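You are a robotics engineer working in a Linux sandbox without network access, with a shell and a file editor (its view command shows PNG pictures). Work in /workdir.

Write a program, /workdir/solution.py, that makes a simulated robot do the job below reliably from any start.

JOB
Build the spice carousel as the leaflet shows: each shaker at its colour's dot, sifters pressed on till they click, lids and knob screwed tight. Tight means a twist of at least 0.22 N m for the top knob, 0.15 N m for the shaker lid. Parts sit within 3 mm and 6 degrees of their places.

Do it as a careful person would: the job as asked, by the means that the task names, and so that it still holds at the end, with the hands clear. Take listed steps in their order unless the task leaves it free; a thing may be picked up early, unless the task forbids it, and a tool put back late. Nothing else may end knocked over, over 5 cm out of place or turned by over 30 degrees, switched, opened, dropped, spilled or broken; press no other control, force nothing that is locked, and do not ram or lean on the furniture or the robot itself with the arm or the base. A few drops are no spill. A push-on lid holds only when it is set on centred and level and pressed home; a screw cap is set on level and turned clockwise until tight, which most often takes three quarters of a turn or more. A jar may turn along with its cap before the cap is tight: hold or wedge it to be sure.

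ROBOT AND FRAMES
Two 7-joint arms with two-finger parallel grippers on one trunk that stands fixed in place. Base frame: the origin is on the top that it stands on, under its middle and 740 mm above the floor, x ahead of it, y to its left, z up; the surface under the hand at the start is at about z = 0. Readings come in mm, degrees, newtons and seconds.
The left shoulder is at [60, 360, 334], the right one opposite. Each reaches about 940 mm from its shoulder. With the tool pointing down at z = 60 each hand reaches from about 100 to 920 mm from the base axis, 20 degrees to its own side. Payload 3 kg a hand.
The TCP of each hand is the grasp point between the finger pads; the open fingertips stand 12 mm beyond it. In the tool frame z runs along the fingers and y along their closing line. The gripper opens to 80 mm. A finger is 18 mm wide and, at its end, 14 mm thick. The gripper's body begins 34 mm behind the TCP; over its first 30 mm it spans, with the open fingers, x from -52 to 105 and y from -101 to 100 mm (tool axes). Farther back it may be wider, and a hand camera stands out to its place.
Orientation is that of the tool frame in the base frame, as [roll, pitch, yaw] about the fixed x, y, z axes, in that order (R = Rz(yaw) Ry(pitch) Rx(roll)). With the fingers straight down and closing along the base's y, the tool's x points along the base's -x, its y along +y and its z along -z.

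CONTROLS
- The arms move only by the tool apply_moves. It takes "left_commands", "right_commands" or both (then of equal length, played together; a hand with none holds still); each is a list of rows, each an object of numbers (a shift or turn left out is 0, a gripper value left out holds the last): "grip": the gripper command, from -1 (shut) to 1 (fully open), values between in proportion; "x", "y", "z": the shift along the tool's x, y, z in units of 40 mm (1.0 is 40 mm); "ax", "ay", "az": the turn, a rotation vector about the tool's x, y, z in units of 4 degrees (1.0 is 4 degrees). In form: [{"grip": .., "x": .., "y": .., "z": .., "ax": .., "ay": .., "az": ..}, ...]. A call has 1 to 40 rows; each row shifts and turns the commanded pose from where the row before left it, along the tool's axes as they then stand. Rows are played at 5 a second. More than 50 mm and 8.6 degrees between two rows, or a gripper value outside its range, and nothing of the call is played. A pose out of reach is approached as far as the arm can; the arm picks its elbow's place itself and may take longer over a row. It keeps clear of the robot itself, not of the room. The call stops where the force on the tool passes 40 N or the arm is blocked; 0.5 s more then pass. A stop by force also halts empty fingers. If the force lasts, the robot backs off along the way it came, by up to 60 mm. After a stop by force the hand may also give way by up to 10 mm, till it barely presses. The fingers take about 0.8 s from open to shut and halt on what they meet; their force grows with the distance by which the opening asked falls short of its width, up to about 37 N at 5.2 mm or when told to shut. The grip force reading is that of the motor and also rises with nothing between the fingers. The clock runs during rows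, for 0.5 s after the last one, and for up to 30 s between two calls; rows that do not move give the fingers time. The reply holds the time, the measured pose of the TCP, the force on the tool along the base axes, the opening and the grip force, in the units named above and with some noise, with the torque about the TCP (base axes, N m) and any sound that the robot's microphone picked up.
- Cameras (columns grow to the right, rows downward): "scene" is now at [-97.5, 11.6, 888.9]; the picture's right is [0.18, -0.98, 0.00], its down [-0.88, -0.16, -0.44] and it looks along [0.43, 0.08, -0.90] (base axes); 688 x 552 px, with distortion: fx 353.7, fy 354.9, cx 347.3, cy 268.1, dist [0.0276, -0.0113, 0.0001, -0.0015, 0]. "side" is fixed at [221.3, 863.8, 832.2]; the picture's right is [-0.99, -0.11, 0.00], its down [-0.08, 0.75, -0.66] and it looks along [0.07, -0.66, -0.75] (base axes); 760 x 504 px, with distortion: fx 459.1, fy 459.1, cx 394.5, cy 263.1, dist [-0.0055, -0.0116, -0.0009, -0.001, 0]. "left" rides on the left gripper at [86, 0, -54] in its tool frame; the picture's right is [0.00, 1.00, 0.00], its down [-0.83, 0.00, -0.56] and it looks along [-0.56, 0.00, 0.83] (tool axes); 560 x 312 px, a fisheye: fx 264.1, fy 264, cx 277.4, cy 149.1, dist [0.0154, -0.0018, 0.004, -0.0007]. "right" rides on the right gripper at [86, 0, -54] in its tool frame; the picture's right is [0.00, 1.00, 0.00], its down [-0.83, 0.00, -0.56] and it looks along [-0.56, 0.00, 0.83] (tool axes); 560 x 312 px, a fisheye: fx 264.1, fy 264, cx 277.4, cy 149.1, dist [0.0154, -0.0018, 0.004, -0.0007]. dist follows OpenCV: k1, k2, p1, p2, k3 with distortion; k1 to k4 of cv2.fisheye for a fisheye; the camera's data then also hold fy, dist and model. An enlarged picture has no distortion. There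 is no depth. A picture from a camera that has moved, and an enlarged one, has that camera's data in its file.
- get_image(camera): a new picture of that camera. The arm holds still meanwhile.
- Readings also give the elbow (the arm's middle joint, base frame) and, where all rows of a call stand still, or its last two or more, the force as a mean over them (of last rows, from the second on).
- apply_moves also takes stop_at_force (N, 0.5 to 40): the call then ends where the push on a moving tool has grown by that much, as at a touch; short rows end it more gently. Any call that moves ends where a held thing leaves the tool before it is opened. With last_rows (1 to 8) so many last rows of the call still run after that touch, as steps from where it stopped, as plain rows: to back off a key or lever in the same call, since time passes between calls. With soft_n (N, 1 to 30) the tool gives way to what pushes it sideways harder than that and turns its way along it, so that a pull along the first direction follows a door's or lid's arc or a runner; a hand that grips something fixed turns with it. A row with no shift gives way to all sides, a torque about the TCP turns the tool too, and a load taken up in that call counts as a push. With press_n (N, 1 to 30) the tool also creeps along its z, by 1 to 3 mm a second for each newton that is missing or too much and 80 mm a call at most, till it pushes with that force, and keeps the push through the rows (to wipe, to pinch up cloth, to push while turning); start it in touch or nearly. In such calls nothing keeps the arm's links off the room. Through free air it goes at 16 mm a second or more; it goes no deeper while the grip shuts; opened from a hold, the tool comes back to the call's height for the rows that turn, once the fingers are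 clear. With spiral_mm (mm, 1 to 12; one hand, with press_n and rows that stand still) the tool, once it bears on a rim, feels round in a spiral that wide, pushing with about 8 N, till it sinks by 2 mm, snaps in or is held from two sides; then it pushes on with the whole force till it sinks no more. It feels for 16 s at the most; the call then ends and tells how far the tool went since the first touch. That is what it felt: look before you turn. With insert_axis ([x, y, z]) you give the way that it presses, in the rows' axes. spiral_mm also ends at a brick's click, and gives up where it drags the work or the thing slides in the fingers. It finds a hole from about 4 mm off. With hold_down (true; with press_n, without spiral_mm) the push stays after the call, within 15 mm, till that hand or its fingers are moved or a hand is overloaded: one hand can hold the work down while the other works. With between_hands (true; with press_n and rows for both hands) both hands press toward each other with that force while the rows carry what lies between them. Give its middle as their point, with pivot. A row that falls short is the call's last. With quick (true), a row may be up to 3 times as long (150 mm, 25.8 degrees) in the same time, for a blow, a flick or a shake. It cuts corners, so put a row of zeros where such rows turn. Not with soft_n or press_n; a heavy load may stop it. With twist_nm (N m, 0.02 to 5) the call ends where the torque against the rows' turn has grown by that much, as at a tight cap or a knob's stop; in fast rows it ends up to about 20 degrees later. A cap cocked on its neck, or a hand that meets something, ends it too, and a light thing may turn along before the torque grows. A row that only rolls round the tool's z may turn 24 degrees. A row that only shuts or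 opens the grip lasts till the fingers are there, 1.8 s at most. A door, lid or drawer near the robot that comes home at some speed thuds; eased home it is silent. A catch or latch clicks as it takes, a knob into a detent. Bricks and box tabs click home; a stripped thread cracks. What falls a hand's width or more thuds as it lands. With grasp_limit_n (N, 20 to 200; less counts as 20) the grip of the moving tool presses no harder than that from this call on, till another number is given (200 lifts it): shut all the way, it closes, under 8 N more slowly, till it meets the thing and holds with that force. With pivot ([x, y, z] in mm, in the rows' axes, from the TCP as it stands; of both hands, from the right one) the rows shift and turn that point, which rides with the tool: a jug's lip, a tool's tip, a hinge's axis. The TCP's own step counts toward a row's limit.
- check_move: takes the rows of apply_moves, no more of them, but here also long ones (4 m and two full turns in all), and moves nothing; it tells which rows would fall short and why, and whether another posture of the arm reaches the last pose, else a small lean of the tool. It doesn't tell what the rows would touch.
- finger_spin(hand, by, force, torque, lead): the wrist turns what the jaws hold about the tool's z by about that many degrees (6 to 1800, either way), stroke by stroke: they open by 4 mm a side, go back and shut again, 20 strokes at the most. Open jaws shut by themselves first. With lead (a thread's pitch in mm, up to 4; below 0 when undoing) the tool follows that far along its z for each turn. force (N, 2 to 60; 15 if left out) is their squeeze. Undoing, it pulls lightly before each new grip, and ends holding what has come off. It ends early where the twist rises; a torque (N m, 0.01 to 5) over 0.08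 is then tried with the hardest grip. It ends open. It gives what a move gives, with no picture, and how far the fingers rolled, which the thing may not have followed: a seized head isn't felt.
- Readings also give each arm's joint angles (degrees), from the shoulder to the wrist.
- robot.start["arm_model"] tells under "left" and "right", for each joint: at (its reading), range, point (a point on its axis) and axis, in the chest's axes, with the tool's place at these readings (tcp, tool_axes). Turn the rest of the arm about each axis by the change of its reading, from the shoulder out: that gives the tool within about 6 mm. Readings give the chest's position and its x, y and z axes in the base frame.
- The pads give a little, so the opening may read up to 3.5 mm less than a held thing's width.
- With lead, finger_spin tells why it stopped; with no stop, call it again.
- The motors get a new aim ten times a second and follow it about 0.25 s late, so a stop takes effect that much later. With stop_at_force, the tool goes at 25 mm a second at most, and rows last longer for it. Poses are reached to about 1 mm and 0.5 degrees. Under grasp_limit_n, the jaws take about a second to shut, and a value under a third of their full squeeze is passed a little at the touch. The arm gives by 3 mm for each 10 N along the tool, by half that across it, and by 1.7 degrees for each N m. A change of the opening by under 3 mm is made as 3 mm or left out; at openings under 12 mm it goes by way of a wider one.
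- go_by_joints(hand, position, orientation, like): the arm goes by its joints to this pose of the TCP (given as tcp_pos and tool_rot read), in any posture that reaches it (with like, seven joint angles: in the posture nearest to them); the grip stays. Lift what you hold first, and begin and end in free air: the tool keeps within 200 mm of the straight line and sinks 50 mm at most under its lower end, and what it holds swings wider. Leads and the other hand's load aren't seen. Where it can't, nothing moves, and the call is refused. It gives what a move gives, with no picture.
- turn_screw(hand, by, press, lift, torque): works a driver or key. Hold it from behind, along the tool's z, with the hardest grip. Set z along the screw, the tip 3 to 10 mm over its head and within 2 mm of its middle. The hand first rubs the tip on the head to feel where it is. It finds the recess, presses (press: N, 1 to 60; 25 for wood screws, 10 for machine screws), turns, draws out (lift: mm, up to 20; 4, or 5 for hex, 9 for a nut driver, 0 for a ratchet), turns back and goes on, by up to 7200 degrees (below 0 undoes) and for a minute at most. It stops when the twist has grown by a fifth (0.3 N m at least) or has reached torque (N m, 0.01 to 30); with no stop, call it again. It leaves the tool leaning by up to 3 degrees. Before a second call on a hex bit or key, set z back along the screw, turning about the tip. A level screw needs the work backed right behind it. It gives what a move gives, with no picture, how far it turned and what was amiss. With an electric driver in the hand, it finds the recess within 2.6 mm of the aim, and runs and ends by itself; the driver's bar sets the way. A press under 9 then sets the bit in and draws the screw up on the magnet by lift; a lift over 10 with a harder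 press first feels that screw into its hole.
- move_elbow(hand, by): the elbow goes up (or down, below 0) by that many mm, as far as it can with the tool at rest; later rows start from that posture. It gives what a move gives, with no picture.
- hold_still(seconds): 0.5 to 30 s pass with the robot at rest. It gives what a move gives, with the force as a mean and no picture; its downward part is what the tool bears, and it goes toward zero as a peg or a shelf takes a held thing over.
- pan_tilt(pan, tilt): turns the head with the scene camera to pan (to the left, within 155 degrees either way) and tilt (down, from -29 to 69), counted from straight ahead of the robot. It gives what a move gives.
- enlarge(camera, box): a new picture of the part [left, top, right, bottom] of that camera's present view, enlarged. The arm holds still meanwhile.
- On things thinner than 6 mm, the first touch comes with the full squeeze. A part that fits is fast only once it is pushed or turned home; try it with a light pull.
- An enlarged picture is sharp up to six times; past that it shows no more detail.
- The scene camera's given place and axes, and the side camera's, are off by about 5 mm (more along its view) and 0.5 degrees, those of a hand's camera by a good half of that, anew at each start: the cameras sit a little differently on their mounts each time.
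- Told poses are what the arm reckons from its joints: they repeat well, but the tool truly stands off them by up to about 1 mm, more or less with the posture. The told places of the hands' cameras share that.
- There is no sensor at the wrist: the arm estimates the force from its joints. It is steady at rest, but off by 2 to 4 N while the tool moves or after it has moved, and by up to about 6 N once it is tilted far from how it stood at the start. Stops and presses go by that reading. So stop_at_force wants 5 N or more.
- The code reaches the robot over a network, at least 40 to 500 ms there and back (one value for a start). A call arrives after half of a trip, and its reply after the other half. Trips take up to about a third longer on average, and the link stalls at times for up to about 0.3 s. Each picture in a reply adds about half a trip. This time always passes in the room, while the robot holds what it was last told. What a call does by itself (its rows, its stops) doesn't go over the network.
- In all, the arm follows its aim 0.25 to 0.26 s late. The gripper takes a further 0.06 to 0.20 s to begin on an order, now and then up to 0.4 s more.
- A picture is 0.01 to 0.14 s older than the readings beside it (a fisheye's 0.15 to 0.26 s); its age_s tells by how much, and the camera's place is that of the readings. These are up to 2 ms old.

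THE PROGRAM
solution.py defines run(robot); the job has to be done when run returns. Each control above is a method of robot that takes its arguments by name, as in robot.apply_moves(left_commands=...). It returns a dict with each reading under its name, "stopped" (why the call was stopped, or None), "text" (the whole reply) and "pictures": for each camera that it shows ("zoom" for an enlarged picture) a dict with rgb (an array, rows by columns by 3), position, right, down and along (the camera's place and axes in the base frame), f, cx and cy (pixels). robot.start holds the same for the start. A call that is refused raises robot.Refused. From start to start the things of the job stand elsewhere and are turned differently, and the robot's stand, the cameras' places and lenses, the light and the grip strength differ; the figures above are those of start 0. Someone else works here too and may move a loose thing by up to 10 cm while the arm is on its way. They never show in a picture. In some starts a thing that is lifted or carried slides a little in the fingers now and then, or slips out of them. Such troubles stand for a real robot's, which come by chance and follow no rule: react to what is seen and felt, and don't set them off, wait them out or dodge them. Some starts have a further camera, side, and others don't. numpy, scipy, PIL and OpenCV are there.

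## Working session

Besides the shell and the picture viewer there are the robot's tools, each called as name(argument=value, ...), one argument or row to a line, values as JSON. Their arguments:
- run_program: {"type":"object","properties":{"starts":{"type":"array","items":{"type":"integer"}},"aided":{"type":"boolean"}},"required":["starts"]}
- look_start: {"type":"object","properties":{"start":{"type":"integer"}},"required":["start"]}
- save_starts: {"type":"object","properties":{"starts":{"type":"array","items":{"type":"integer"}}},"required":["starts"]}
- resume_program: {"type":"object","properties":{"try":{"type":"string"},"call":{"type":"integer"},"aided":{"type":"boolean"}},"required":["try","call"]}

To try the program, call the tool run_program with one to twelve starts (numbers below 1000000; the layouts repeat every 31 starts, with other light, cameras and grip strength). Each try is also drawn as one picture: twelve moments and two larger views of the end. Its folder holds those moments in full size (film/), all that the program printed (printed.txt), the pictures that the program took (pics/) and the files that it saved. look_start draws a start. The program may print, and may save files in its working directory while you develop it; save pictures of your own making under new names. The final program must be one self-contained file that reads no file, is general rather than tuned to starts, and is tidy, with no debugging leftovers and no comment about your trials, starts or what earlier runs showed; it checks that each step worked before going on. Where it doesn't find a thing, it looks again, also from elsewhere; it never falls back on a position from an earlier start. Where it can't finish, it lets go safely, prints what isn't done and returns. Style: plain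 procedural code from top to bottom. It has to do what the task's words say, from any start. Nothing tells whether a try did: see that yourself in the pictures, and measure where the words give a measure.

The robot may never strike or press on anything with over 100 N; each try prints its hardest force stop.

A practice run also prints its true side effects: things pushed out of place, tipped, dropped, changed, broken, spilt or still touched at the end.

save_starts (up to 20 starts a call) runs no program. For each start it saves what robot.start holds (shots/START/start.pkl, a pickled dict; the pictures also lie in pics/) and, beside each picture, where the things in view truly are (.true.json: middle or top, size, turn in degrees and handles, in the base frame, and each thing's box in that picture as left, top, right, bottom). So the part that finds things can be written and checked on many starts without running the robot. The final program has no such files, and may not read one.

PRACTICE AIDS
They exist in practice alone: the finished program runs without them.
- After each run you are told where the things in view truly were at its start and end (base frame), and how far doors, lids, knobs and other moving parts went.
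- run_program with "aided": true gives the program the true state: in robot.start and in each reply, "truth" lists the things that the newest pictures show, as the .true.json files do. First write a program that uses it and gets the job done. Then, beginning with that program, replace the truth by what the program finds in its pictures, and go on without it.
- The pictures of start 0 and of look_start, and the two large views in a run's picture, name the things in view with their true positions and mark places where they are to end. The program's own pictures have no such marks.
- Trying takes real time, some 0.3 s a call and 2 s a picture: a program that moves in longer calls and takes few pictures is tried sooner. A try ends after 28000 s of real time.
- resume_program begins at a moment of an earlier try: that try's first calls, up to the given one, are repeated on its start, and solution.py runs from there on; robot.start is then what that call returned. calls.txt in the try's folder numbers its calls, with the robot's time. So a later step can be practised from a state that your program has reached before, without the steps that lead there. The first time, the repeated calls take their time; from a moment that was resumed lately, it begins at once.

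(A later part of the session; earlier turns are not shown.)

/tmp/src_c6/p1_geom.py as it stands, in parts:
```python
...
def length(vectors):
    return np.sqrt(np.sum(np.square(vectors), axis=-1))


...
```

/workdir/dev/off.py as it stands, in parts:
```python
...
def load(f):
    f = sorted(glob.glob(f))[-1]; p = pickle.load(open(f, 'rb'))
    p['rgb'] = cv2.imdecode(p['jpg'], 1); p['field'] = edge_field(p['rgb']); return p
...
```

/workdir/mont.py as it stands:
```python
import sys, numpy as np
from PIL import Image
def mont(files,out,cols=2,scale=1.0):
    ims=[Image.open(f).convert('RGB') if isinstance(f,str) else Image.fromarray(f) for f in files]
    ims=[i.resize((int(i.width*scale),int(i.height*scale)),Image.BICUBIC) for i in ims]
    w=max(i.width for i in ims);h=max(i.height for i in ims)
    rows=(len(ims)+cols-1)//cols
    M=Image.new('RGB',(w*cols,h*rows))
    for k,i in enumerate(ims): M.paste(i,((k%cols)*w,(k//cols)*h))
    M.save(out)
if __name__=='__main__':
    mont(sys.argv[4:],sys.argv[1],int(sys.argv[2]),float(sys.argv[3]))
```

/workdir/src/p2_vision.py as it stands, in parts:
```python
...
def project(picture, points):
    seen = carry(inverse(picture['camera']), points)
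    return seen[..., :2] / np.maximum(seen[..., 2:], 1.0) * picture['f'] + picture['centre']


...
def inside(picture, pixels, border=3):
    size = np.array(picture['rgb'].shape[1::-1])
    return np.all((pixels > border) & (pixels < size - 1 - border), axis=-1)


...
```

run_program(
  starts=[1,2,4,5,7,9,10,13],
)

```text
start 1: the program ran to its end; ended at 1945 s after 1233 calls; force stops 0; side effects: none; picture: runs/028_start1/film.png
truly, at the start (base frame, mm): carousel foot middle [320.0, 305.0, 79.0], turned 58.0 degrees; glide ring middle [173.0, 214.0, 5.0], turned 180.0 degrees; jar rack middle [327.0, 546.0, 31.0], turned -88.0 degrees; handle sleeve middle [476.0, 176.0, 30.0], turned 143.0 degrees; cumin shaker middle [550.0, -127.0, 42.0], turned 155.0 degrees; chilli shaker middle [430.0, 85.0, 42.0], turned -90.0 degrees; garlic shaker middle [477.0, -190.0, 42.0], turned -112.0 degrees; oregano shaker middle [549.0, 35.0, 42.0], turned 110.0 degrees; paprika shaker middle [443.0, -20.0, 42.0], turned 150.0 degrees; top knob middle [458.0, 299.0, 12.0], turned 167.0 degrees; sifter middle [270.0, 154.0, 5.0], turned 174.0 degrees; shaker lid middle [384.0, 151.0, 12.0], turned 180.0 degrees; sifter middle [125.0, 70.0, 5.0], turned -95.0 degrees; shaker lid middle [331.0, 62.0, 12.0], turned 2.0 degrees; sifter middle [243.0, -60.0, 5.0], turned 67.0 degrees; shaker lid middle [354.0, -5.0, 12.0], turned -66.0 degrees
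truly, at the end (base frame, mm): carousel foot middle [320.0, 161.0, 79.0], turned 56.0 degrees; glide ring middle [320.0, 160.0, 18.0], turned -177.0 degrees; jar rack middle [320.0, 160.0, 54.0], turned -125.0 degrees; handle sleeve middle [320.0, 161.0, 115.0], turned 145.0 degrees; cumin shaker middle [266.0, 200.0, 70.0], turned 144.0 degrees; chilli shaker middle [266.0, 121.0, 70.0], turned -55.0 degrees; garlic shaker middle [341.0, 97.0, 70.0], turned 18.0 degrees; oregano shaker middle [385.0, 161.0, 70.0], turned -90.0 degrees; paprika shaker middle [339.0, 223.0, 70.0], turned -19.0 degrees; top knob middle [320.0, 161.0, 157.0], turned 49.0 degrees; sifter middle [341.0, 97.0, 110.0], turned 2.0 degrees; shaker lid middle [385.0, 161.0, 106.0], turned 70.0 degrees; sifter middle [339.0, 223.0, 110.0], turned -54.0 degrees; shaker lid middle [339.0, 223.0, 105.0], turned -7.0 degrees; sifter middle [385.0, 161.0, 110.0], turned 157.0 degrees; shaker lid middle [266.0, 200.0, 105.0], turned 118.0 degrees
82 s: no part to check the camera on

start 2: the program ran to its end; ended at 2686 s after 1544 calls; force stops 0; side effects: none; picture: runs/028_start2/film.png
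truly, at the start (base frame, mm): carousel foot middle [158.0, 190.0, 79.0], turned -21.0 degrees; glide ring middle [205.0, 362.0, 5.0], turned 121.0 degrees; jar rack middle [270.0, 583.0, 31.0], turned -159.0 degrees; handle sleeve middle [399.0, 269.0, 30.0], turned 92.0 degrees; cumin shaker middle [397.0, -121.0, 42.0], turned 100.0 degrees; chilli shaker middle [402.0, 180.0, 42.0], turned 177.0 degrees; garlic shaker middle [474.0, -260.0, 42.0], turned -177.0 degrees; oregano shaker middle [430.0, 4.0, 42.0], turned -174.0 degrees; paprika shaker middle [482.0, -124.0, 42.0], turned 81.0 degrees; top knob middle [403.0, 323.0, 12.0], turned -52.0 degrees; sifter middle [169.0, 61.0, 5.0], turned -5.0 degrees; shaker lid middle [371.0, 88.0, 12.0], turned 115.0 degrees; sifter middle [83.0, 36.0, 5.0], turned -87.0 degrees; shaker lid middle [261.0, 37.0, 12.0], turned -120.0 degrees; sifter middle [116.0, -103.0, 5.0], turned 176.0 degrees; shaker lid middle [362.0, -49.0, 12.0], turned -80.0 degrees
truly, at the end (base frame, mm): carousel foot middle [261.0, 81.0, 79.0], turned -24.0 degrees; glide ring middle [261.0, 81.0, 18.0], turned 158.0 degrees; jar rack middle [261.0, 82.0, 54.0], turned 161.0 degrees; handle sleeve middle [261.0, 81.0, 115.0], turned -29.0 degrees; cumin shaker middle [282.0, 145.0, 70.0], turned -20.0 degrees; chilli shaker middle [208.0, 122.0, 70.0], turned 143.0 degrees; garlic shaker middle [207.0, 44.0, 70.0], turned -146.0 degrees; oregano shaker middle [281.0, 19.0, 70.0], turned -73.0 degrees; paprika shaker middle [327.0, 82.0, 70.0], turned -91.0 degrees; top knob middle [261.0, 81.0, 157.0], turned -61.0 degrees; sifter middle [208.0, 122.0, 110.0], turned -166.0 degrees; shaker lid middle [281.0, 19.0, 106.0], turned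 40.0 degrees; shaker lid middle [282.0, 145.0, 105.0], turned -60.0 degrees; sifter middle [327.0, 82.0, 110.0], turned 137.0 degrees; shaker lid middle [208.0, 122.0, 106.0], turned 86.0 degrees; sifter middle [281.0, 19.0, 110.0], turned -102.0 degrees
766 s: no clear way for the right hand
2392 s: the right hand has not got where it should

start 4: the program ran to its end; ended at 1737 s after 1178 calls; force stops 0; side effects: none; picture: runs/028_start4/film.png
truly, at the start (base frame, mm): carousel foot middle [378.0, 128.0, 79.0], turned -163.0 degrees; glide ring middle [151.0, 100.0, 5.0], turned 99.0 degrees; jar rack middle [274.0, 491.0, 31.0], turned 131.0 degrees; handle sleeve middle [260.0, 110.0, 30.0], turned -98.0 degrees; cumin shaker middle [519.0, -257.0, 42.0], turned -41.0 degrees; chilli shaker middle [502.0, -15.0, 42.0], turned -91.0 degrees; garlic shaker middle [594.0, -331.0, 42.0], turned 65.0 degrees; oregano shaker middle [485.0, -102.0, 42.0], turned 82.0 degrees; paprika shaker middle [440.0, -242.0, 42.0], turned -92.0 degrees; top knob middle [510.0, 246.0, 12.0], turned 19.0 degrees; sifter middle [208.0, -1.0, 5.0], turned 39.0 degrees; shaker lid middle [430.0, -5.0, 12.0], turned -77.0 degrees; sifter middle [290.0, -7.0, 5.0], turned -88.0 degrees; shaker lid middle [391.0, -95.0, 12.0], turned -113.0 degrees; sifter middle [135.0, -68.0, 5.0], turned 79.0 degrees; shaker lid middle [368.0, -182.0, 12.0], turned -91.0 degrees
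truly, at the end (base frame, mm): carousel foot middle [320.0, 160.0, 79.0], turned -164.0 degrees; glide ring middle [320.0, 160.0, 18.0], turned 99.0 degrees; jar rack middle [321.0, 160.0, 54.0], turned 161.0 degrees; handle sleeve middle [320.0, 160.0, 115.0], turned 20.0 degrees; cumin shaker middle [342.0, 224.0, 70.0], turned 160.0 degrees; chilli shaker middle [268.0, 200.0, 70.0], turned -129.0 degrees; garlic shaker middle [266.0, 123.0, 70.0], turned 124.0 degrees; oregano shaker middle [340.0, 98.0, 70.0], turned -164.0 degrees; paprika shaker middle [387.0, 160.0, 70.0], turned 89.0 degrees; top knob middle [320.0, 160.0, 157.0], turned 90.0 degrees; sifter middle [387.0, 160.0, 110.0], turned 78.0 degrees; shaker lid middle [340.0, 98.0, 106.0], turned 180.0 degrees; sifter middle [340.0, 98.0, 110.0], turned -2.0 degrees; shaker lid middle [387.0, 160.0, 106.0], turned -102.0 degrees; sifter middle [342.0, 224.0, 110.0], turned 107.0 degrees; shaker lid middle [342.0, 224.0, 105.0], turned -100.0 degrees
915 s: no clear way for the left hand
915 s: no clear way for the left hand
915 s: no clear way for the left hand

start 5: the program ran to its end; ended at 2038 s after 1185 calls; force stops 0; side effects: none; picture: runs/028_start5/film.png
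truly, at the start (base frame, mm): carousel foot middle [226.0, 217.0, 79.0], turned -34.0 degrees; glide ring middle [449.0, 303.0, 5.0], turned -94.0 degrees; jar rack middle [208.0, 580.0, 31.0], turned 40.0 degrees; handle sleeve middle [354.0, 178.0, 30.0], turned -62.0 degrees; cumin shaker middle [493.0, -175.0, 42.0], turned -105.0 degrees; chilli shaker middle [392.0, 106.0, 42.0], turned -170.0 degrees; garlic shaker middle [442.0, -301.0, 42.0], turned 162.0 degrees; oregano shaker middle [430.0, 18.0, 42.0], turned 125.0 degrees; paprika shaker middle [429.0, -99.0, 42.0], turned 63.0 degrees; top knob middle [361.0, 389.0, 12.0], turned -87.0 degrees; sifter middle [174.0, 84.0, 5.0], turned 148.0 degrees; shaker lid middle [300.0, 43.0, 12.0], turned 30.0 degrees; sifter middle [123.0, 8.0, 5.0], turned -74.0 degrees; shaker lid middle [352.0, -59.0, 12.0], turned 81.0 degrees; sifter middle [274.0, -115.0, 5.0], turned -111.0 degrees; shaker lid middle [287.0, -45.0, 12.0], turned -91.0 degrees
truly, at the end (base frame, mm): carousel foot middle [320.0, 161.0, 79.0], turned -34.0 degrees; glide ring middle [320.0, 160.0, 18.0], turned -94.0 degrees; jar rack middle [320.0, 161.0, 54.0], turned 18.0 degrees; handle sleeve middle [320.0, 161.0, 115.0], turned -64.0 degrees; cumin shaker middle [341.0, 98.0, 70.0], turned 18.0 degrees; chilli shaker middle [387.0, 162.0, 70.0], turned 179.0 degrees; garlic shaker middle [340.0, 224.0, 70.0], turned -20.0 degrees; oregano shaker middle [267.0, 199.0, 70.0], turned 54.0 degrees; paprika shaker middle [266.0, 122.0, 70.0], turned 35.0 degrees; top knob middle [320.0, 161.0, 157.0], turned 121.0 degrees; sifter middle [387.0, 162.0, 110.0], turned -136.0 degrees; shaker lid middle [341.0, 98.0, 105.0], turned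 -62.0 degrees; sifter middle [266.0, 122.0, 110.0], turned -178.0 degrees; shaker lid middle [267.0, 199.0, 106.0], turned -162.0 degrees; sifter middle [341.0, 98.0, 110.0], turned 108.0 degrees; shaker lid middle [387.0, 162.0, 105.0], turned -123.0 degrees

start 7: the program ran to its end; ended at 3810 s after 2137 calls; force stops 0; side effects: none; picture: runs/028_start7/film.png
truly, at the start (base frame, mm): carousel foot middle [384.0, 213.0, 79.0], turned -13.0 degrees; glide ring middle [252.0, 328.0, 5.0], turned 173.0 degrees; jar rack middle [374.0, 570.0, 31.0], turned 100.0 degrees; handle sleeve middle [505.0, 255.0, 30.0], turned -64.0 degrees; cumin shaker middle [437.0, -153.0, 42.0], turned -93.0 degrees; chilli shaker middle [496.0, 96.0, 42.0], turned -90.0 degrees; garlic shaker middle [351.0, -270.0, 42.0], turned 69.0 degrees; oregano shaker middle [407.0, 77.0, 42.0], turned -104.0 degrees; paprika shaker middle [463.0, -61.0, 42.0], turned -73.0 degrees; top knob middle [460.0, 347.0, 12.0], turned -46.0 degrees; sifter middle [145.0, 142.0, 5.0], turned 148.0 degrees; shaker lid middle [246.0, 177.0, 12.0], turned -105.0 degrees; sifter middle [109.0, 66.0, 5.0], turned 9.0 degrees; shaker lid middle [224.0, 95.0, 12.0], turned -150.0 degrees; sifter middle [232.0, 13.0, 5.0], turned 76.0 degrees; shaker lid middle [354.0, 2.0, 12.0], turned -134.0 degrees
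truly, at the end (base frame, mm): carousel foot middle [340.0, 179.0, 79.0], turned -13.0 degrees; glide ring middle [340.0, 179.0, 19.0], turned 173.0 degrees; jar rack middle [340.0, 179.0, 54.0], turned 90.0 degrees; handle sleeve middle [496.0, 189.0, 12.0], turned -12.0 degrees; cumin shaker middle [437.0, -153.0, 42.0], turned -93.0 degrees; chilli shaker middle [496.0, 96.0, 42.0], turned -90.0 degrees; garlic shaker middle [351.0, -270.0, 42.0], turned 69.0 degrees; oregano shaker middle [440.0, 19.0, 42.0], turned -92.0 degrees; paprika shaker middle [463.0, -61.0, 42.0], turned -73.0 degrees; top knob middle [460.0, 347.0, 12.0], turned -46.0 degrees; sifter middle [145.0, 142.0, 5.0], turned 148.0 degrees; shaker lid middle [340.0, -80.0, 12.0], turned -155.0 degrees; sifter middle [109.0, 66.0, 5.0], turned 9.0 degrees; shaker lid middle [179.0, -41.0, 12.0], turned 99.0 degrees; sifter middle [232.0, 13.0, 5.0], turned 76.0 degrees; shaker lid middle [300.0, 0.0, 12.0], turned -134.0 degrees
89 s: no part to check the camera on
224 s: the sleeve has slipped out of the fingers
504 s: the fingers have missed the rack
835 s: a part is nowhere to be seen
1108 s: a part is nowhere to be seen
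1373 s: a part is nowhere to be seen
1643 s: a part is nowhere to be seen
1914 s: a part is nowhere to be seen
2182 s: a part is nowhere to be seen
2451 s: a part is nowhere to be seen
2722 s: a part is nowhere to be seen
2992 s: a part is nowhere to be seen
3258 s: a part is nowhere to be seen
3531 s: a part is nowhere to be seen
3805 s: a part is nowhere to be seen
not done: 1 x sleeve
not done: 1 x knob
not done: 5 x shaker
not done: 5 x sifter
not done: 5 x lid

start 9: the program ran to its end; ended at 4099 s after 2293 calls; force stops 0; side effects: none; picture: runs/028_start9/film.png
truly, at the start (base frame, mm): carousel foot middle [320.0, 190.0, 79.0], turned -90.0 degrees; glide ring middle [179.0, 145.0, 5.0], turned 32.0 degrees; jar rack middle [344.0, 452.0, 31.0], turned 140.0 degrees; handle sleeve middle [187.0, 266.0, 30.0], turned -134.0 degrees; cumin shaker middle [382.0, -223.0, 42.0], turned -79.0 degrees; chilli shaker middle [456.0, 74.0, 42.0], turned 110.0 degrees; garlic shaker middle [549.0, -289.0, 42.0], turned 96.0 degrees; oregano shaker middle [456.0, -34.0, 42.0], turned 161.0 degrees; paprika shaker middle [450.0, -159.0, 42.0], turned 105.0 degrees; top knob middle [474.0, 213.0, 12.0], turned -6.0 degrees; sifter middle [163.0, 62.0, 5.0], turned -3.0 degrees; shaker lid middle [336.0, 29.0, 12.0], turned -37.0 degrees; sifter middle [259.0, -41.0, 5.0], turned 116.0 degrees; shaker lid middle [361.0, -50.0, 12.0], turned 79.0 degrees; sifter middle [133.0, -129.0, 5.0], turned -91.0 degrees; shaker lid middle [330.0, -123.0, 12.0], turned -110.0 degrees
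truly, at the end (base frame, mm): carousel foot middle [340.0, 200.0, 79.0], turned -91.0 degrees; glide ring middle [341.0, 200.0, 18.0], turned 31.0 degrees; jar rack middle [341.0, 200.0, 54.0], turned 151.0 degrees; handle sleeve middle [341.0, 200.0, 115.0], turned -147.0 degrees; cumin shaker middle [374.0, 258.0, 70.0], turned 60.0 degrees; chilli shaker middle [296.0, 250.0, 70.0], turned 42.0 degrees; garlic shaker middle [280.0, 173.0, 70.0], turned 115.0 degrees; oregano shaker middle [419.0, 13.0, 28.0], turned -161.0 degrees; paprika shaker middle [405.0, 187.0, 70.0], turned -101.0 degrees; top knob middle [340.0, 200.0, 157.0], turned -59.0 degrees; sifter middle [163.0, 62.0, 5.0], turned -3.0 degrees; shaker lid middle [336.0, 29.0, 12.0], turned -37.0 degrees; sifter middle [259.0, -41.0, 5.0], turned 116.0 degrees; shaker lid middle [361.0, -50.0, 12.0], turned 79.0 degrees; sifter middle [133.0, -129.0, 5.0], turned -91.0 degrees; shaker lid middle [330.0, -123.0, 12.0], turned -110.0 degrees
218 s: the lid is no longer where it was
875 s: the shaker has slipped out of the fingers
1263 s: a part is nowhere to be seen
1517 s: a part is nowhere to be seen
1779 s: a part is nowhere to be seen
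2034 s: a part is nowhere to be seen
2286 s: a part is nowhere to be seen
2539 s: a part is nowhere to be seen
2797 s: a part is nowhere to be seen
3061 s: a part is nowhere to be seen
3325 s: a part is nowhere to be seen
3581 s: a part is nowhere to be seen
3835 s: a part is nowhere to be seen
4094 s: a part is nowhere to be seen
not done: 1 x shaker
not done: 5 x sifter
not done: 5 x lid

start 10: the program ran to its end; ended at 1826 s after 1200 calls; force stops 0; side effects: none; picture: runs/028_start10/film.png
truly, at the start (base frame, mm): carousel foot middle [285.0, 259.0, 79.0], turned 134.0 degrees; glide ring middle [276.0, 114.0, 5.0], turned 89.0 degrees; jar rack middle [316.0, 603.0, 31.0], turned -93.0 degrees; handle sleeve middle [99.0, 137.0, 30.0], turned -91.0 degrees; cumin shaker middle [517.0, -81.0, 42.0], turned -110.0 degrees; chilli shaker middle [401.0, 97.0, 42.0], turned -69.0 degrees; garlic shaker middle [538.0, -179.0, 42.0], turned 37.0 degrees; oregano shaker middle [442.0, 21.0, 42.0], turned -12.0 degrees; paprika shaker middle [428.0, -79.0, 42.0], turned 57.0 degrees; top knob middle [485.0, 367.0, 12.0], turned 104.0 degrees; sifter middle [192.0, 115.0, 5.0], turned -119.0 degrees; shaker lid middle [363.0, 26.0, 12.0], turned -176.0 degrees; sifter middle [151.0, -20.0, 5.0], turned 60.0 degrees; shaker lid middle [357.0, -44.0, 12.0], turned -88.0 degrees; sifter middle [230.0, -24.0, 5.0], turned -118.0 degrees; shaker lid middle [340.0, -111.0, 12.0], turned -90.0 degrees
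truly, at the end (base frame, mm): carousel foot middle [360.0, 202.0, 79.0], turned 133.0 degrees; glide ring middle [360.0, 201.0, 18.0], turned 93.0 degrees; jar rack middle [360.0, 202.0, 54.0], turned -56.0 degrees; handle sleeve middle [360.0, 202.0, 115.0], turned -93.0 degrees; cumin shaker middle [304.0, 165.0, 70.0], turned -148.0 degrees; chilli shaker middle [379.0, 138.0, 70.0], turned 14.0 degrees; garlic shaker middle [427.0, 200.0, 70.0], turned 179.0 degrees; oregano shaker middle [382.0, 264.0, 70.0], turned 158.0 degrees; paprika shaker middle [308.0, 242.0, 70.0], turned -40.0 degrees; top knob middle [360.0, 202.0, 157.0], turned 94.0 degrees; sifter middle [382.0, 264.0, 110.0], turned 29.0 degrees; shaker lid middle [382.0, 264.0, 105.0], turned -149.0 degrees; sifter middle [379.0, 138.0, 110.0], turned -17.0 degrees; shaker lid middle [304.0, 165.0, 106.0], turned 125.0 degrees; sifter middle [304.0, 165.0, 110.0], turned -155.0 degrees; shaker lid middle [427.0, 200.0, 106.0], turned 24.0 degrees

start 13: the program ran to its end; ended at 1899 s after 1175 calls; force stops 0; side effects: none; picture: runs/028_start13/film.png
truly, at the start (base frame, mm): carousel foot middle [360.0, 204.0, 79.0], turned 142.0 degrees; glide ring middle [191.0, 250.0, 5.0], turned -134.0 degrees; jar rack middle [379.0, 521.0, 31.0], turned -132.0 degrees; handle sleeve middle [434.0, 74.0, 30.0], turned -8.0 degrees; cumin shaker middle [605.0, -166.0, 42.0], turned -161.0 degrees; chilli shaker middle [347.0, 68.0, 42.0], turned -107.0 degrees; garlic shaker middle [593.0, -248.0, 42.0], turned 73.0 degrees; oregano shaker middle [477.0, -37.0, 42.0], turned -96.0 degrees; paprika shaker middle [470.0, -197.0, 42.0], turned -60.0 degrees; top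 knob middle [510.0, 119.0, 12.0], turned -154.0 degrees; sifter middle [259.0, 14.0, 5.0], turned -48.0 degrees; shaker lid middle [340.0, -3.0, 12.0], turned -89.0 degrees; sifter middle [98.0, -6.0, 5.0], turned -108.0 degrees; shaker lid middle [288.0, -79.0, 12.0], turned -84.0 degrees; sifter middle [179.0, -153.0, 5.0], turned 131.0 degrees; shaker lid middle [382.0, -156.0, 12.0], turned -111.0 degrees
truly, at the end (base frame, mm): carousel foot middle [361.0, 205.0, 79.0], turned 141.0 degrees; glide ring middle [361.0, 205.0, 18.0], turned -137.0 degrees; jar rack middle [361.0, 205.0, 54.0], turned -116.0 degrees; handle sleeve middle [361.0, 205.0, 115.0], turned -178.0 degrees; cumin shaker middle [301.0, 234.0, 70.0], turned 153.0 degrees; chilli shaker middle [315.0, 157.0, 70.0], turned -45.0 degrees; garlic shaker middle [393.0, 147.0, 70.0], turned -152.0 degrees; oregano shaker middle [425.0, 217.0, 70.0], turned 98.0 degrees; paprika shaker middle [369.0, 271.0, 70.0], turned 172.0 degrees; top knob middle [361.0, 205.0, 157.0], turned -171.0 degrees; sifter middle [315.0, 157.0, 110.0], turned -84.0 degrees; shaker lid middle [315.0, 157.0, 106.0], turned 136.0 degrees; sifter middle [425.0, 217.0, 110.0], turned -95.0 degrees; shaker lid middle [425.0, 217.0, 106.0], turned 44.0 degrees; sifter middle [369.0, 271.0, 110.0], turned 73.0 degrees; shaker lid middle [393.0, 147.0, 106.0], turned 167.0 degrees
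87 s: no part to check the camera on
274 s: the knob has slipped out of the fingers
1131 s: no clear way for the left hand
1170 s: no clear way for the left hand
```

```bash
cd /workdir; grep -a "left the tool" runs/02[0-9]_*/log.txt runs/01[0-9]_*/log.txt | sed 's/runs\///; s/log.txt//; s/\[.stopped.*one.\]//' | cut -c1-200; echo; awk '$1>195 && $1<260' runs/028_start7/log.txt | cut -c1-220; echo; awk '$1>850 && $1<900' runs/028_start9/log.txt | cut -c1-220; grep -ac "" runs/028_start9/log.txt
```

```text
023_start0/: 441.6 c294      . row 2 (right hand): the held thing left the tool ['heard: thud'] (176.7 153.0 119.4 h179.8 l-11.9) F [-1.7, -2.5, 1.4] M [0.23, -0.47, -0.08] gap 26.2
025_start3/: 404.6 c298    . row 5 (left hand): the held thing left the tool  (303.3 123.9 138.3 h51.4 l27.5) F [-0.5, 0.4, 1.2] M [0.09, -0.01, 0.0] gap 0.0
026_start13/: 222.3 c150      . row 5 (right hand): the held thing left the tool  (197.3 239.9 81.7 h-49.8 l12.1) F [0.1, -1.0, -0.1] M [0.09, 0.02, 0.19] gap 13.9
026_start13/: 892.9 c555      . row 2 (right hand): the held thing left the tool  (453.8 -126.8 125.9 h-49.8 l0.1) F [-1.0, 0.4, 0.1] M [-0.13, -0.06, 0.2] gap 21.7
026_start3/: 268.6 c204      . row 5 (right hand): the held thing left the tool  (187.2 164.8 82.9 h260.0 l-0.0) F [-2.3, -1.3, 0.3] M [0.26, -0.12, -0.18] gap 29.2
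026_start3/: 337.5 c261      . ft hand): the held thing left the tool  (350.1 433.1 218.9 h169.4 l-24.7) F [-1.3, 1.7, -1.1] M [-0.12, 0.0, 0.11] gap 0.0
028_start13/: 274.5 c165    . row 4 (right hand): the held thing left the tool  (509.0 119.3 67.5 h190.3 l0.1) F [0.1, 0.2, -0.8] M [0.02, -0.04, 0.0] gap 0.0
028_start7/: 223.7 c126    . row 5 (left hand): the held thing left the tool  (507.1 254.6 124.3 h170.1 l0.1) F [-1.1, -0.4, 0.2] M [0.26, -0.06, -0.07] gap 0.0
028_start9/: 874.7 c440     . row 5 (right hand): the held thing left the tool  (445.2 -40.9 147.2 h210.6 l12.1) F [-1.2, -0.7, 0.1] M [0.12, -0.16, -0.04] gap 0.0
017_start4/: 313.4 c228      . ght hand): the held thing left the tool ['heard: thud', 'stopped (right hand): the held thing left the tool; the commanded pose is now the measured one'] (299.5 11.3 202
017_start4/: 723.3 c466      . row 3 (right hand): the held thing left the tool ['heard: thud'] (581.1 -333.6 222.3 h194.2 l12.0) F [1.9, -1.1, -0.1] M [0.19, 0.05, -0.16] gap 12.1

 209.6 c118  take_in -> e036 foot(386,214) shaker(497,96) sleeve(506,255) knob(461,346) | 20 loose
 209.6 c118  plan_carry -> sleeve [505.8 255.    0.1] ('left', '(505.8 255.0 54.0 h170.0 l-0.0)', '(560.0 580.0 0.0 y0.0 t0.0)')
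 209.6 c118  take left sleeve
 216.6 c121   locate -> e037 sleeve (506.5 254.7 -0.2 y0.0 t0.0) was (505.8 255.0 0.1 y0.0 t0.0) w 0.82
 221.5 c125   fit_in_hand -> e038 sleeve reach 3 shift [-0.1 -0.1 -0.5] turn [-0.  -0.3 -0. ] w 0.75
 221.5 c125  take -> (507.0 254.8 53.7 h170.1 l-0.0) F[-1.2, 0.2, 3.2] M[0.06, -0.19, -0.07] gap 26.0
 223.7 c126    . row 5 (left hand): the held thing left the tool  (507.1 254.6 124.3 h170.1 l0.1) F [-1.1, -0.4, 0.2] M [0.26, -0.06, -0.07] gap 0.0
 223.7 c126  recover 
 235.9 c134  take_in -> e039 foot(384,213) shaker(440,20) shaker(497,97) ring(251,329) lid(355,3) lid(246,177) lid(224,95) sifter(146,141) knob(458,346) | 19 loose
 247.1 c137  take_in -> e040 foot(384,214) ring(251,329) lid(246,178) lid(225,96) lid(354,3) sifter(255,-80) sifter(232,14) sifter(145,142) sifter(110,67) knob(457,347) | 19 loose
 247.1 c137  plan_carry -> lid [245.8 177.6   1.2] ('right', '(245.8 177.6 22.0 h250.0 l-0.0)', '(340.0 -80.0 0.0 y0.0 t0.0)')
 247.1 c137  take right lid
 256.0 c142   locate -> e041 lid (245.8 177.7 -0.1 y0.0 t0.0) was (245.8 177.6 1.2 y0.0 t0.0) w 0.72

 855.5 c429   take_in -> e094 shaker(456,-34) shaker(450,-160) lid(360,-50) lid(330,-123) sifter(258,-41) | 15 loose
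 861.3 c432   locate -> e095 shaker (455.9 -34.3 1.1 y-20.7 t0.0) was (456.2 -34.3 -1.2 y-19.3 t0.0) w 0.76
 861.3 c432   spice_of -> oregano [0.18, 0.61, 0.07]
 861.3 c432   plan_carry -> shaker [456.2 -34.3  -1.2] ('right', '(456.2 -34.3 78.2 h210.7 l12.0)', '(347.5 134.7 29.3 y-83.3 t0.0)')
 861.3 c432  take right shaker
 866.1 c435   locate -> e096 shaker (456.3 -34.0 0.5 y-20.0 t0.0) was (456.2 -34.3 -1.2 y-19.3 t0.0) w 0.73
 872.1 c439   fit_in_hand -> e097 shaker reach 3 shift [-0.4 -0.2 -0.4] turn [ 0.1  0.1 -0.7] w 0.67
 872.1 c439  take -> (456.7 -33.8 78.4 h210.7 l12.2) F[-1.0, -1.2, 3.8] M[0.14, -0.08, 0.08] gap 34.9
 872.1 c439  bring right
 874.7 c440     . row 5 (right hand): the held thing left the tool  (445.2 -40.9 147.2 h210.6 l12.1) F [-1.2, -0.7, 0.1] M [0.12, -0.16, -0.04] gap 0.0
 874.7 c440   !! bring Setback('the shaker has slipped out of the fingers')
 874.7 c440  recover 
 877.6 c442  find_carousel 
 882.9 c445   locate -> e098 rack (340.6 200.0 22.7 y-11.3 t0.0) was (339.8 200.4 23.3 y-11.3 t0.0) w 0.89
 882.9 c445  next_part =========== shaker
 889.3 c448   take_in -> e099 shaker(450,-160) shaker(382,-224) shaker(550,-290) lid(308,-204) lid(379,-348) | 14 loose
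 895.4 c451   locate -> e100 shaker (449.7 -159.2 0.1 y13.8 t0.0) was (449.8 -159.7 -0.8 y14.8 t0.0) w 0.77
 895.4 c451   spice_of -> paprika [1.0, 0.52, 0.03]
 895.4 c451   plan_carry -> shaker [ 449.8 -159.7   -0.8] ('right', '(449.8 -159.7 78.2 h204.8 l12.0)', '(405.4 187.0 29.3 y-11.3 t0.0)')
 895.4 c451  take right shaker
912
```

```bash
cd /workdir && for r in runs/02[368]_*; do echo "== $r"; grep -a "fit_in_hand" $r/log.txt | grep -a "reach 12\|reach 2" | awk '{s=$0; gsub(/[\[\]]/," ",s); n=split(s,a," "); for(i=1;i<=n;i++){if(a[i]=="shift"){sx=a[i+1];sz=a[i+3]}; if(a[i]=="turn"){ty=a[i+2]}}; if (sx*sx+sz*sz>4 || ty*ty>16) print substr($0,1,130)}' | head -8; done
```

```text
== runs/023_start0
1141.1 c731    fit_in_hand -> e183 sifter reach 2 shift [0.4 0.  2.6] turn [0.  3.7 0. ] w 0.59
1141.1 c731    fit_in_hand -> e184 sifter reach 12 shift [0.4 0.  2.6] turn [0.  3.7 0. ] w 0.59
1640.8 c968    fit_in_hand -> e250 sifter reach 2 shift [0.3 0.1 2.6] turn [-0.   0.4  0. ] w 0.66
== runs/023_start3
== runs/026_start0
 538.8 c356    fit_in_hand -> e097 rack reach 2 shift [-0.1  0.1  5. ] turn [ 0.  -0.2 -0. ] w 0.71
1003.0 c608    fit_in_hand -> e152 shaker reach 2 shift [ 1.  -0.2  4.2] turn [0.4 0.3 1.5] w 0.45
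1003.0 c608    fit_in_hand -> e153 shaker reach 12 shift [1.3 0.2 5.5] turn [0.8 0.6 5.1] w 0.68
1216.6 c765    fit_in_hand -> e191 sifter reach 12 shift [-7.9 -0.   4.8] turn [-0.  2. -0.] w 0.43
== runs/026_start13
== runs/026_start2
 587.0 c334   fit_in_hand -> e082 foot reach 2 shift [ 3.4 -0.1 -0. ] turn [-0.   1.7  0. ] w 0.74
1444.7 c812    fit_in_hand -> e189 sifter reach 12 shift [-1.9  0.   0.1] turn [  0.  -12.7   0. ] w 0.42
== runs/026_start3
 843.7 c581    fit_in_hand -> e142 sifter reach 2 shift [ 0.8 -0.1  2.3] turn [-0.  -0.1 -0. ] w 0.75
1103.3 c780    fit_in_hand -> e188 lid reach 2 shift [0.5 0.1 3.2] turn [-0.   1.6  0. ] w 0.69
== runs/028_start1
== runs/028_start10
 660.2 c382   fit_in_hand -> e091 shaker reach 2 shift [0.4 0.  4.5] turn [ 0.2 -0.2  0.7] w 0.66
 769.6 c464   fit_in_hand -> e115 shaker reach 2 shift [0.2 0.4 2.3] turn [-1.   0.1 -3.9] w 0.71
1006.0 c648   fit_in_hand -> e164 sifter reach 2 shift [-3.9  0.   3.8] turn [-0.  -9.2  0. ] w 0.30
1006.0 c648   fit_in_hand -> e165 sifter reach 12 shift [-0.1 -0.   2.7] turn [ -0.  -21.2  -0. ] w 0.66
1534.5 c1000   fit_in_hand -> e215 lid reach 2 shift [ 1.1 -0.1  2.8] turn [0.  3.5 0. ] w 0.68
== runs/028_start13
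 970.7 c574   fit_in_hand -> e143 sifter reach 2 shift [1.  0.  1.8] turn [-0.  -1.4 -0. ] w 0.72
1242.2 c747   fit_in_hand -> e182 sifter reach 12 shift [5.8 0.1 1.7] turn [  0. -15.   0.] w 0.39
1396.5 c856   fit_in_hand -> e197 lid reach 2 shift [ 1.5 -0.3  2.9] turn [-0.  -1.7 -0. ] w 0.34
1396.5 c856   fit_in_hand -> e198 lid reach 12 shift [-0.5 -0.   5.5] turn [-0.  -3.1 -0. ] w 0.64
== runs/028_start2
 724.3 c372   fit_in_hand -> e092 foot reach 2 shift [ 5.1 -0.   0.7] turn [-0.   2.1  0. ] w 0.70
== runs/028_start4
 871.2 c568   fit_in_hand -> e139 sifter reach 12 shift [0.7 0.2 3.6] turn [-0.   0.2 -0. ] w 0.71
 992.8 c644   fit_in_hand -> e156 sifter reach 12 shift [-11.6   0.1   3.2] turn [-0.  13.3 -0. ] w 0.32
1097.5 c716   fit_in_hand -> e173 sifter reach 12 shift [-1.6 -0.1  2.4] turn [-0.   3.3 -0. ] w 0.43
== runs/028_start5
1341.1 c751   fit_in_hand -> e185 sifter reach 12 shift [4.2 0.2 3.9] turn [ 0.  -9.5 -0. ] w 0.39
== runs/028_start7
== runs/028_start9
```

```bash
cd /workdir && awk '$1>1000 && $1<1030' runs/028_start9/log.txt | cut -c1-200 | head; grep -a "take_in" runs/028_start9/log.txt | awk '$1>985' | head -4 | cut -c1-150; cat > /tmp/t5.py <<'EOF'
exec(open('/workdir/dev/off.py').read())
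ims=[]
for run, P in (('028_start7',(496,189,12)),('028_start9',(419,13,28))):
    fs = sorted(glob.glob('/workdir/runs/%s/e*_wide.pkl' % run))[-60:]
    got=[]
    for f in fs:
        p = load(f)
        if 'tool' not in p: continue
        u = project(p, np.array(P,float))
        if inside(p,u,70): got.append((length(p['camera'][:3,3]-P), f, p, u))
    got.sort(key=lambda g:g[0]); seen=[]
    for d,f,p,u in got:
        if any(length(p['camera'][:3,3]-c)<60 for c in seen): continue
        seen.append(p['camera'][:3,3]); print(f, p['camera'][:3,3])
        x,y=u.astype(int); ims.append(cv2.resize(p['rgb'][y-70:y+70,x-70:x+70],None,fx=3,fy=3,interpolation=cv2.INTER_CUBIC))
        if len(seen)==3: break
mont(ims,'/workdir/v/a.png',3,1)
EOF
python3 /tmp/t5.py; grep -a -B6 -A6 "left the tool" runs/017_start4/log.txt | cut -c1-160 | grep -a "take\|left the"; grep -a -A8 "left the tool" runs/025_start3/log.txt | cut -c1-160
```

```text
1009.2 c519   locate -> e119 rack (340.2 199.8 23.1 y-11.4 t0.0) was (340.5 200.5 23.3 y-11.4 t0.0) w 0.80
1009.2 c520   fit_in_hand -> e120 shaker reach 2 shift [0.  0.2 0.3] turn [-0.1  0.4 -0.2] w 0.66
1012.5 c522   fit_in_hand -> e121 shaker reach 2 shift [-0.1 -0.2 -0.2] turn [ 0.1 -0.2  0. ] w 0.64
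1017.6 c524   lower_onto -> True over -0.5 (278.6 172.2 106.7 h205.1 l12.7) F[0.4, 0.3, 8.4] M[0.12, -0.13, -0.03] gap 35.1
1017.6 c524  bring -> stroke 0 over -0.5 off [0.  0.8] (278.6 172.2 106.7 h205.1 l12.7) F[0.4, 0.3, 8.4] M[0.12, -0.13, -0.03] gap 35.1 J [ 68.  23.  -1. 128. -22.  21.  63.]
1021.1 c527  locate -> e122 shaker (279.0 172.6 30.0 y-154.9 t0.0) was (280.1 172.3 29.3 y-155.4 t0.0) w 0.76
1021.1 c527  next_part =========== shaker
1029.2 c532   take_in -> e123 lid(389,-346) lid(343,-134) | 10 loose
1029.2 c532   take_in -> e123 lid(389,-346) lid(343,-134) | 10 loose
1036.6 c537   take_in -> e124  | 10 loose
1040.5 c540   take_in -> e125  | 10 loose
1045.8 c543   take_in -> e126  | 10 loose
/workdir/runs/028_start7/e658_wide.pkl [382.08 245.61 355.83]
/workdir/runs/028_start7/e661_wide.pkl [396.73  63.82 351.31]
/workdir/runs/028_start9/e650_wide.pkl [399.53  34.49 358.87]
/workdir/runs/028_start9/e649_wide.pkl [ 395.55 -180.57  358.27]
 310.8 c226   take -> (261.4 -98.5 125.2 h230.1 l0.3) F[3.3, -0.9, -1.2] M[0.16, 0.16, -0.15] gap 25.9
 313.4 c228      . ght hand): the held thing left the tool ['heard: thud', 'stopped (right hand): the held thing left the tool; the commanded pose is now the me
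 316.3 c231   take_in -> e064 lid(391,-95) lid(430,-6) lid(368,-182) sleeve(297,-5) sifter(134,-68) sifter(208,-1) | 17 loose
 318.8 c233   take_in -> e065 shaker(503,-16) lid(391,-95) lid(368,-182) lid(430,-6) sleeve(297,-5) sifter(134,-68) sifter(208,-2) | 17 loose
 710.0 c457   take right shaker
 721.2 c465   take -> (581.1 -333.8 144.5 h194.2 l12.0) F[1.8, 0.6, -2.5] M[0.03, 0.01, -0.09] gap 34.8
 723.3 c466      . row 3 (right hand): the held thing left the tool ['heard: thud'] (581.1 -333.6 222.3 h194.2 l12.0) F [1.9, -1.1, -0.1] M [0.19, 0.05, -0.16] 
 726.3 c469   take_in -> e116 shaker(584,-333) lid(422,-424) lid(394,-200) lid(370,-259) lid(452,-33) | 12 loose
 728.8 c471   take_in -> e117 shaker(583,-333) lid(422,-424) lid(371,-259) lid(396,-197) | 12 loose
 404.6 c298    . row 5 (left hand): the held thing left the tool  (303.3 123.9 138.3 h51.4 l27.5) F [-0.5, 0.4, 1.2] M [0.09, -0.01, 0.0] gap 0.0
```

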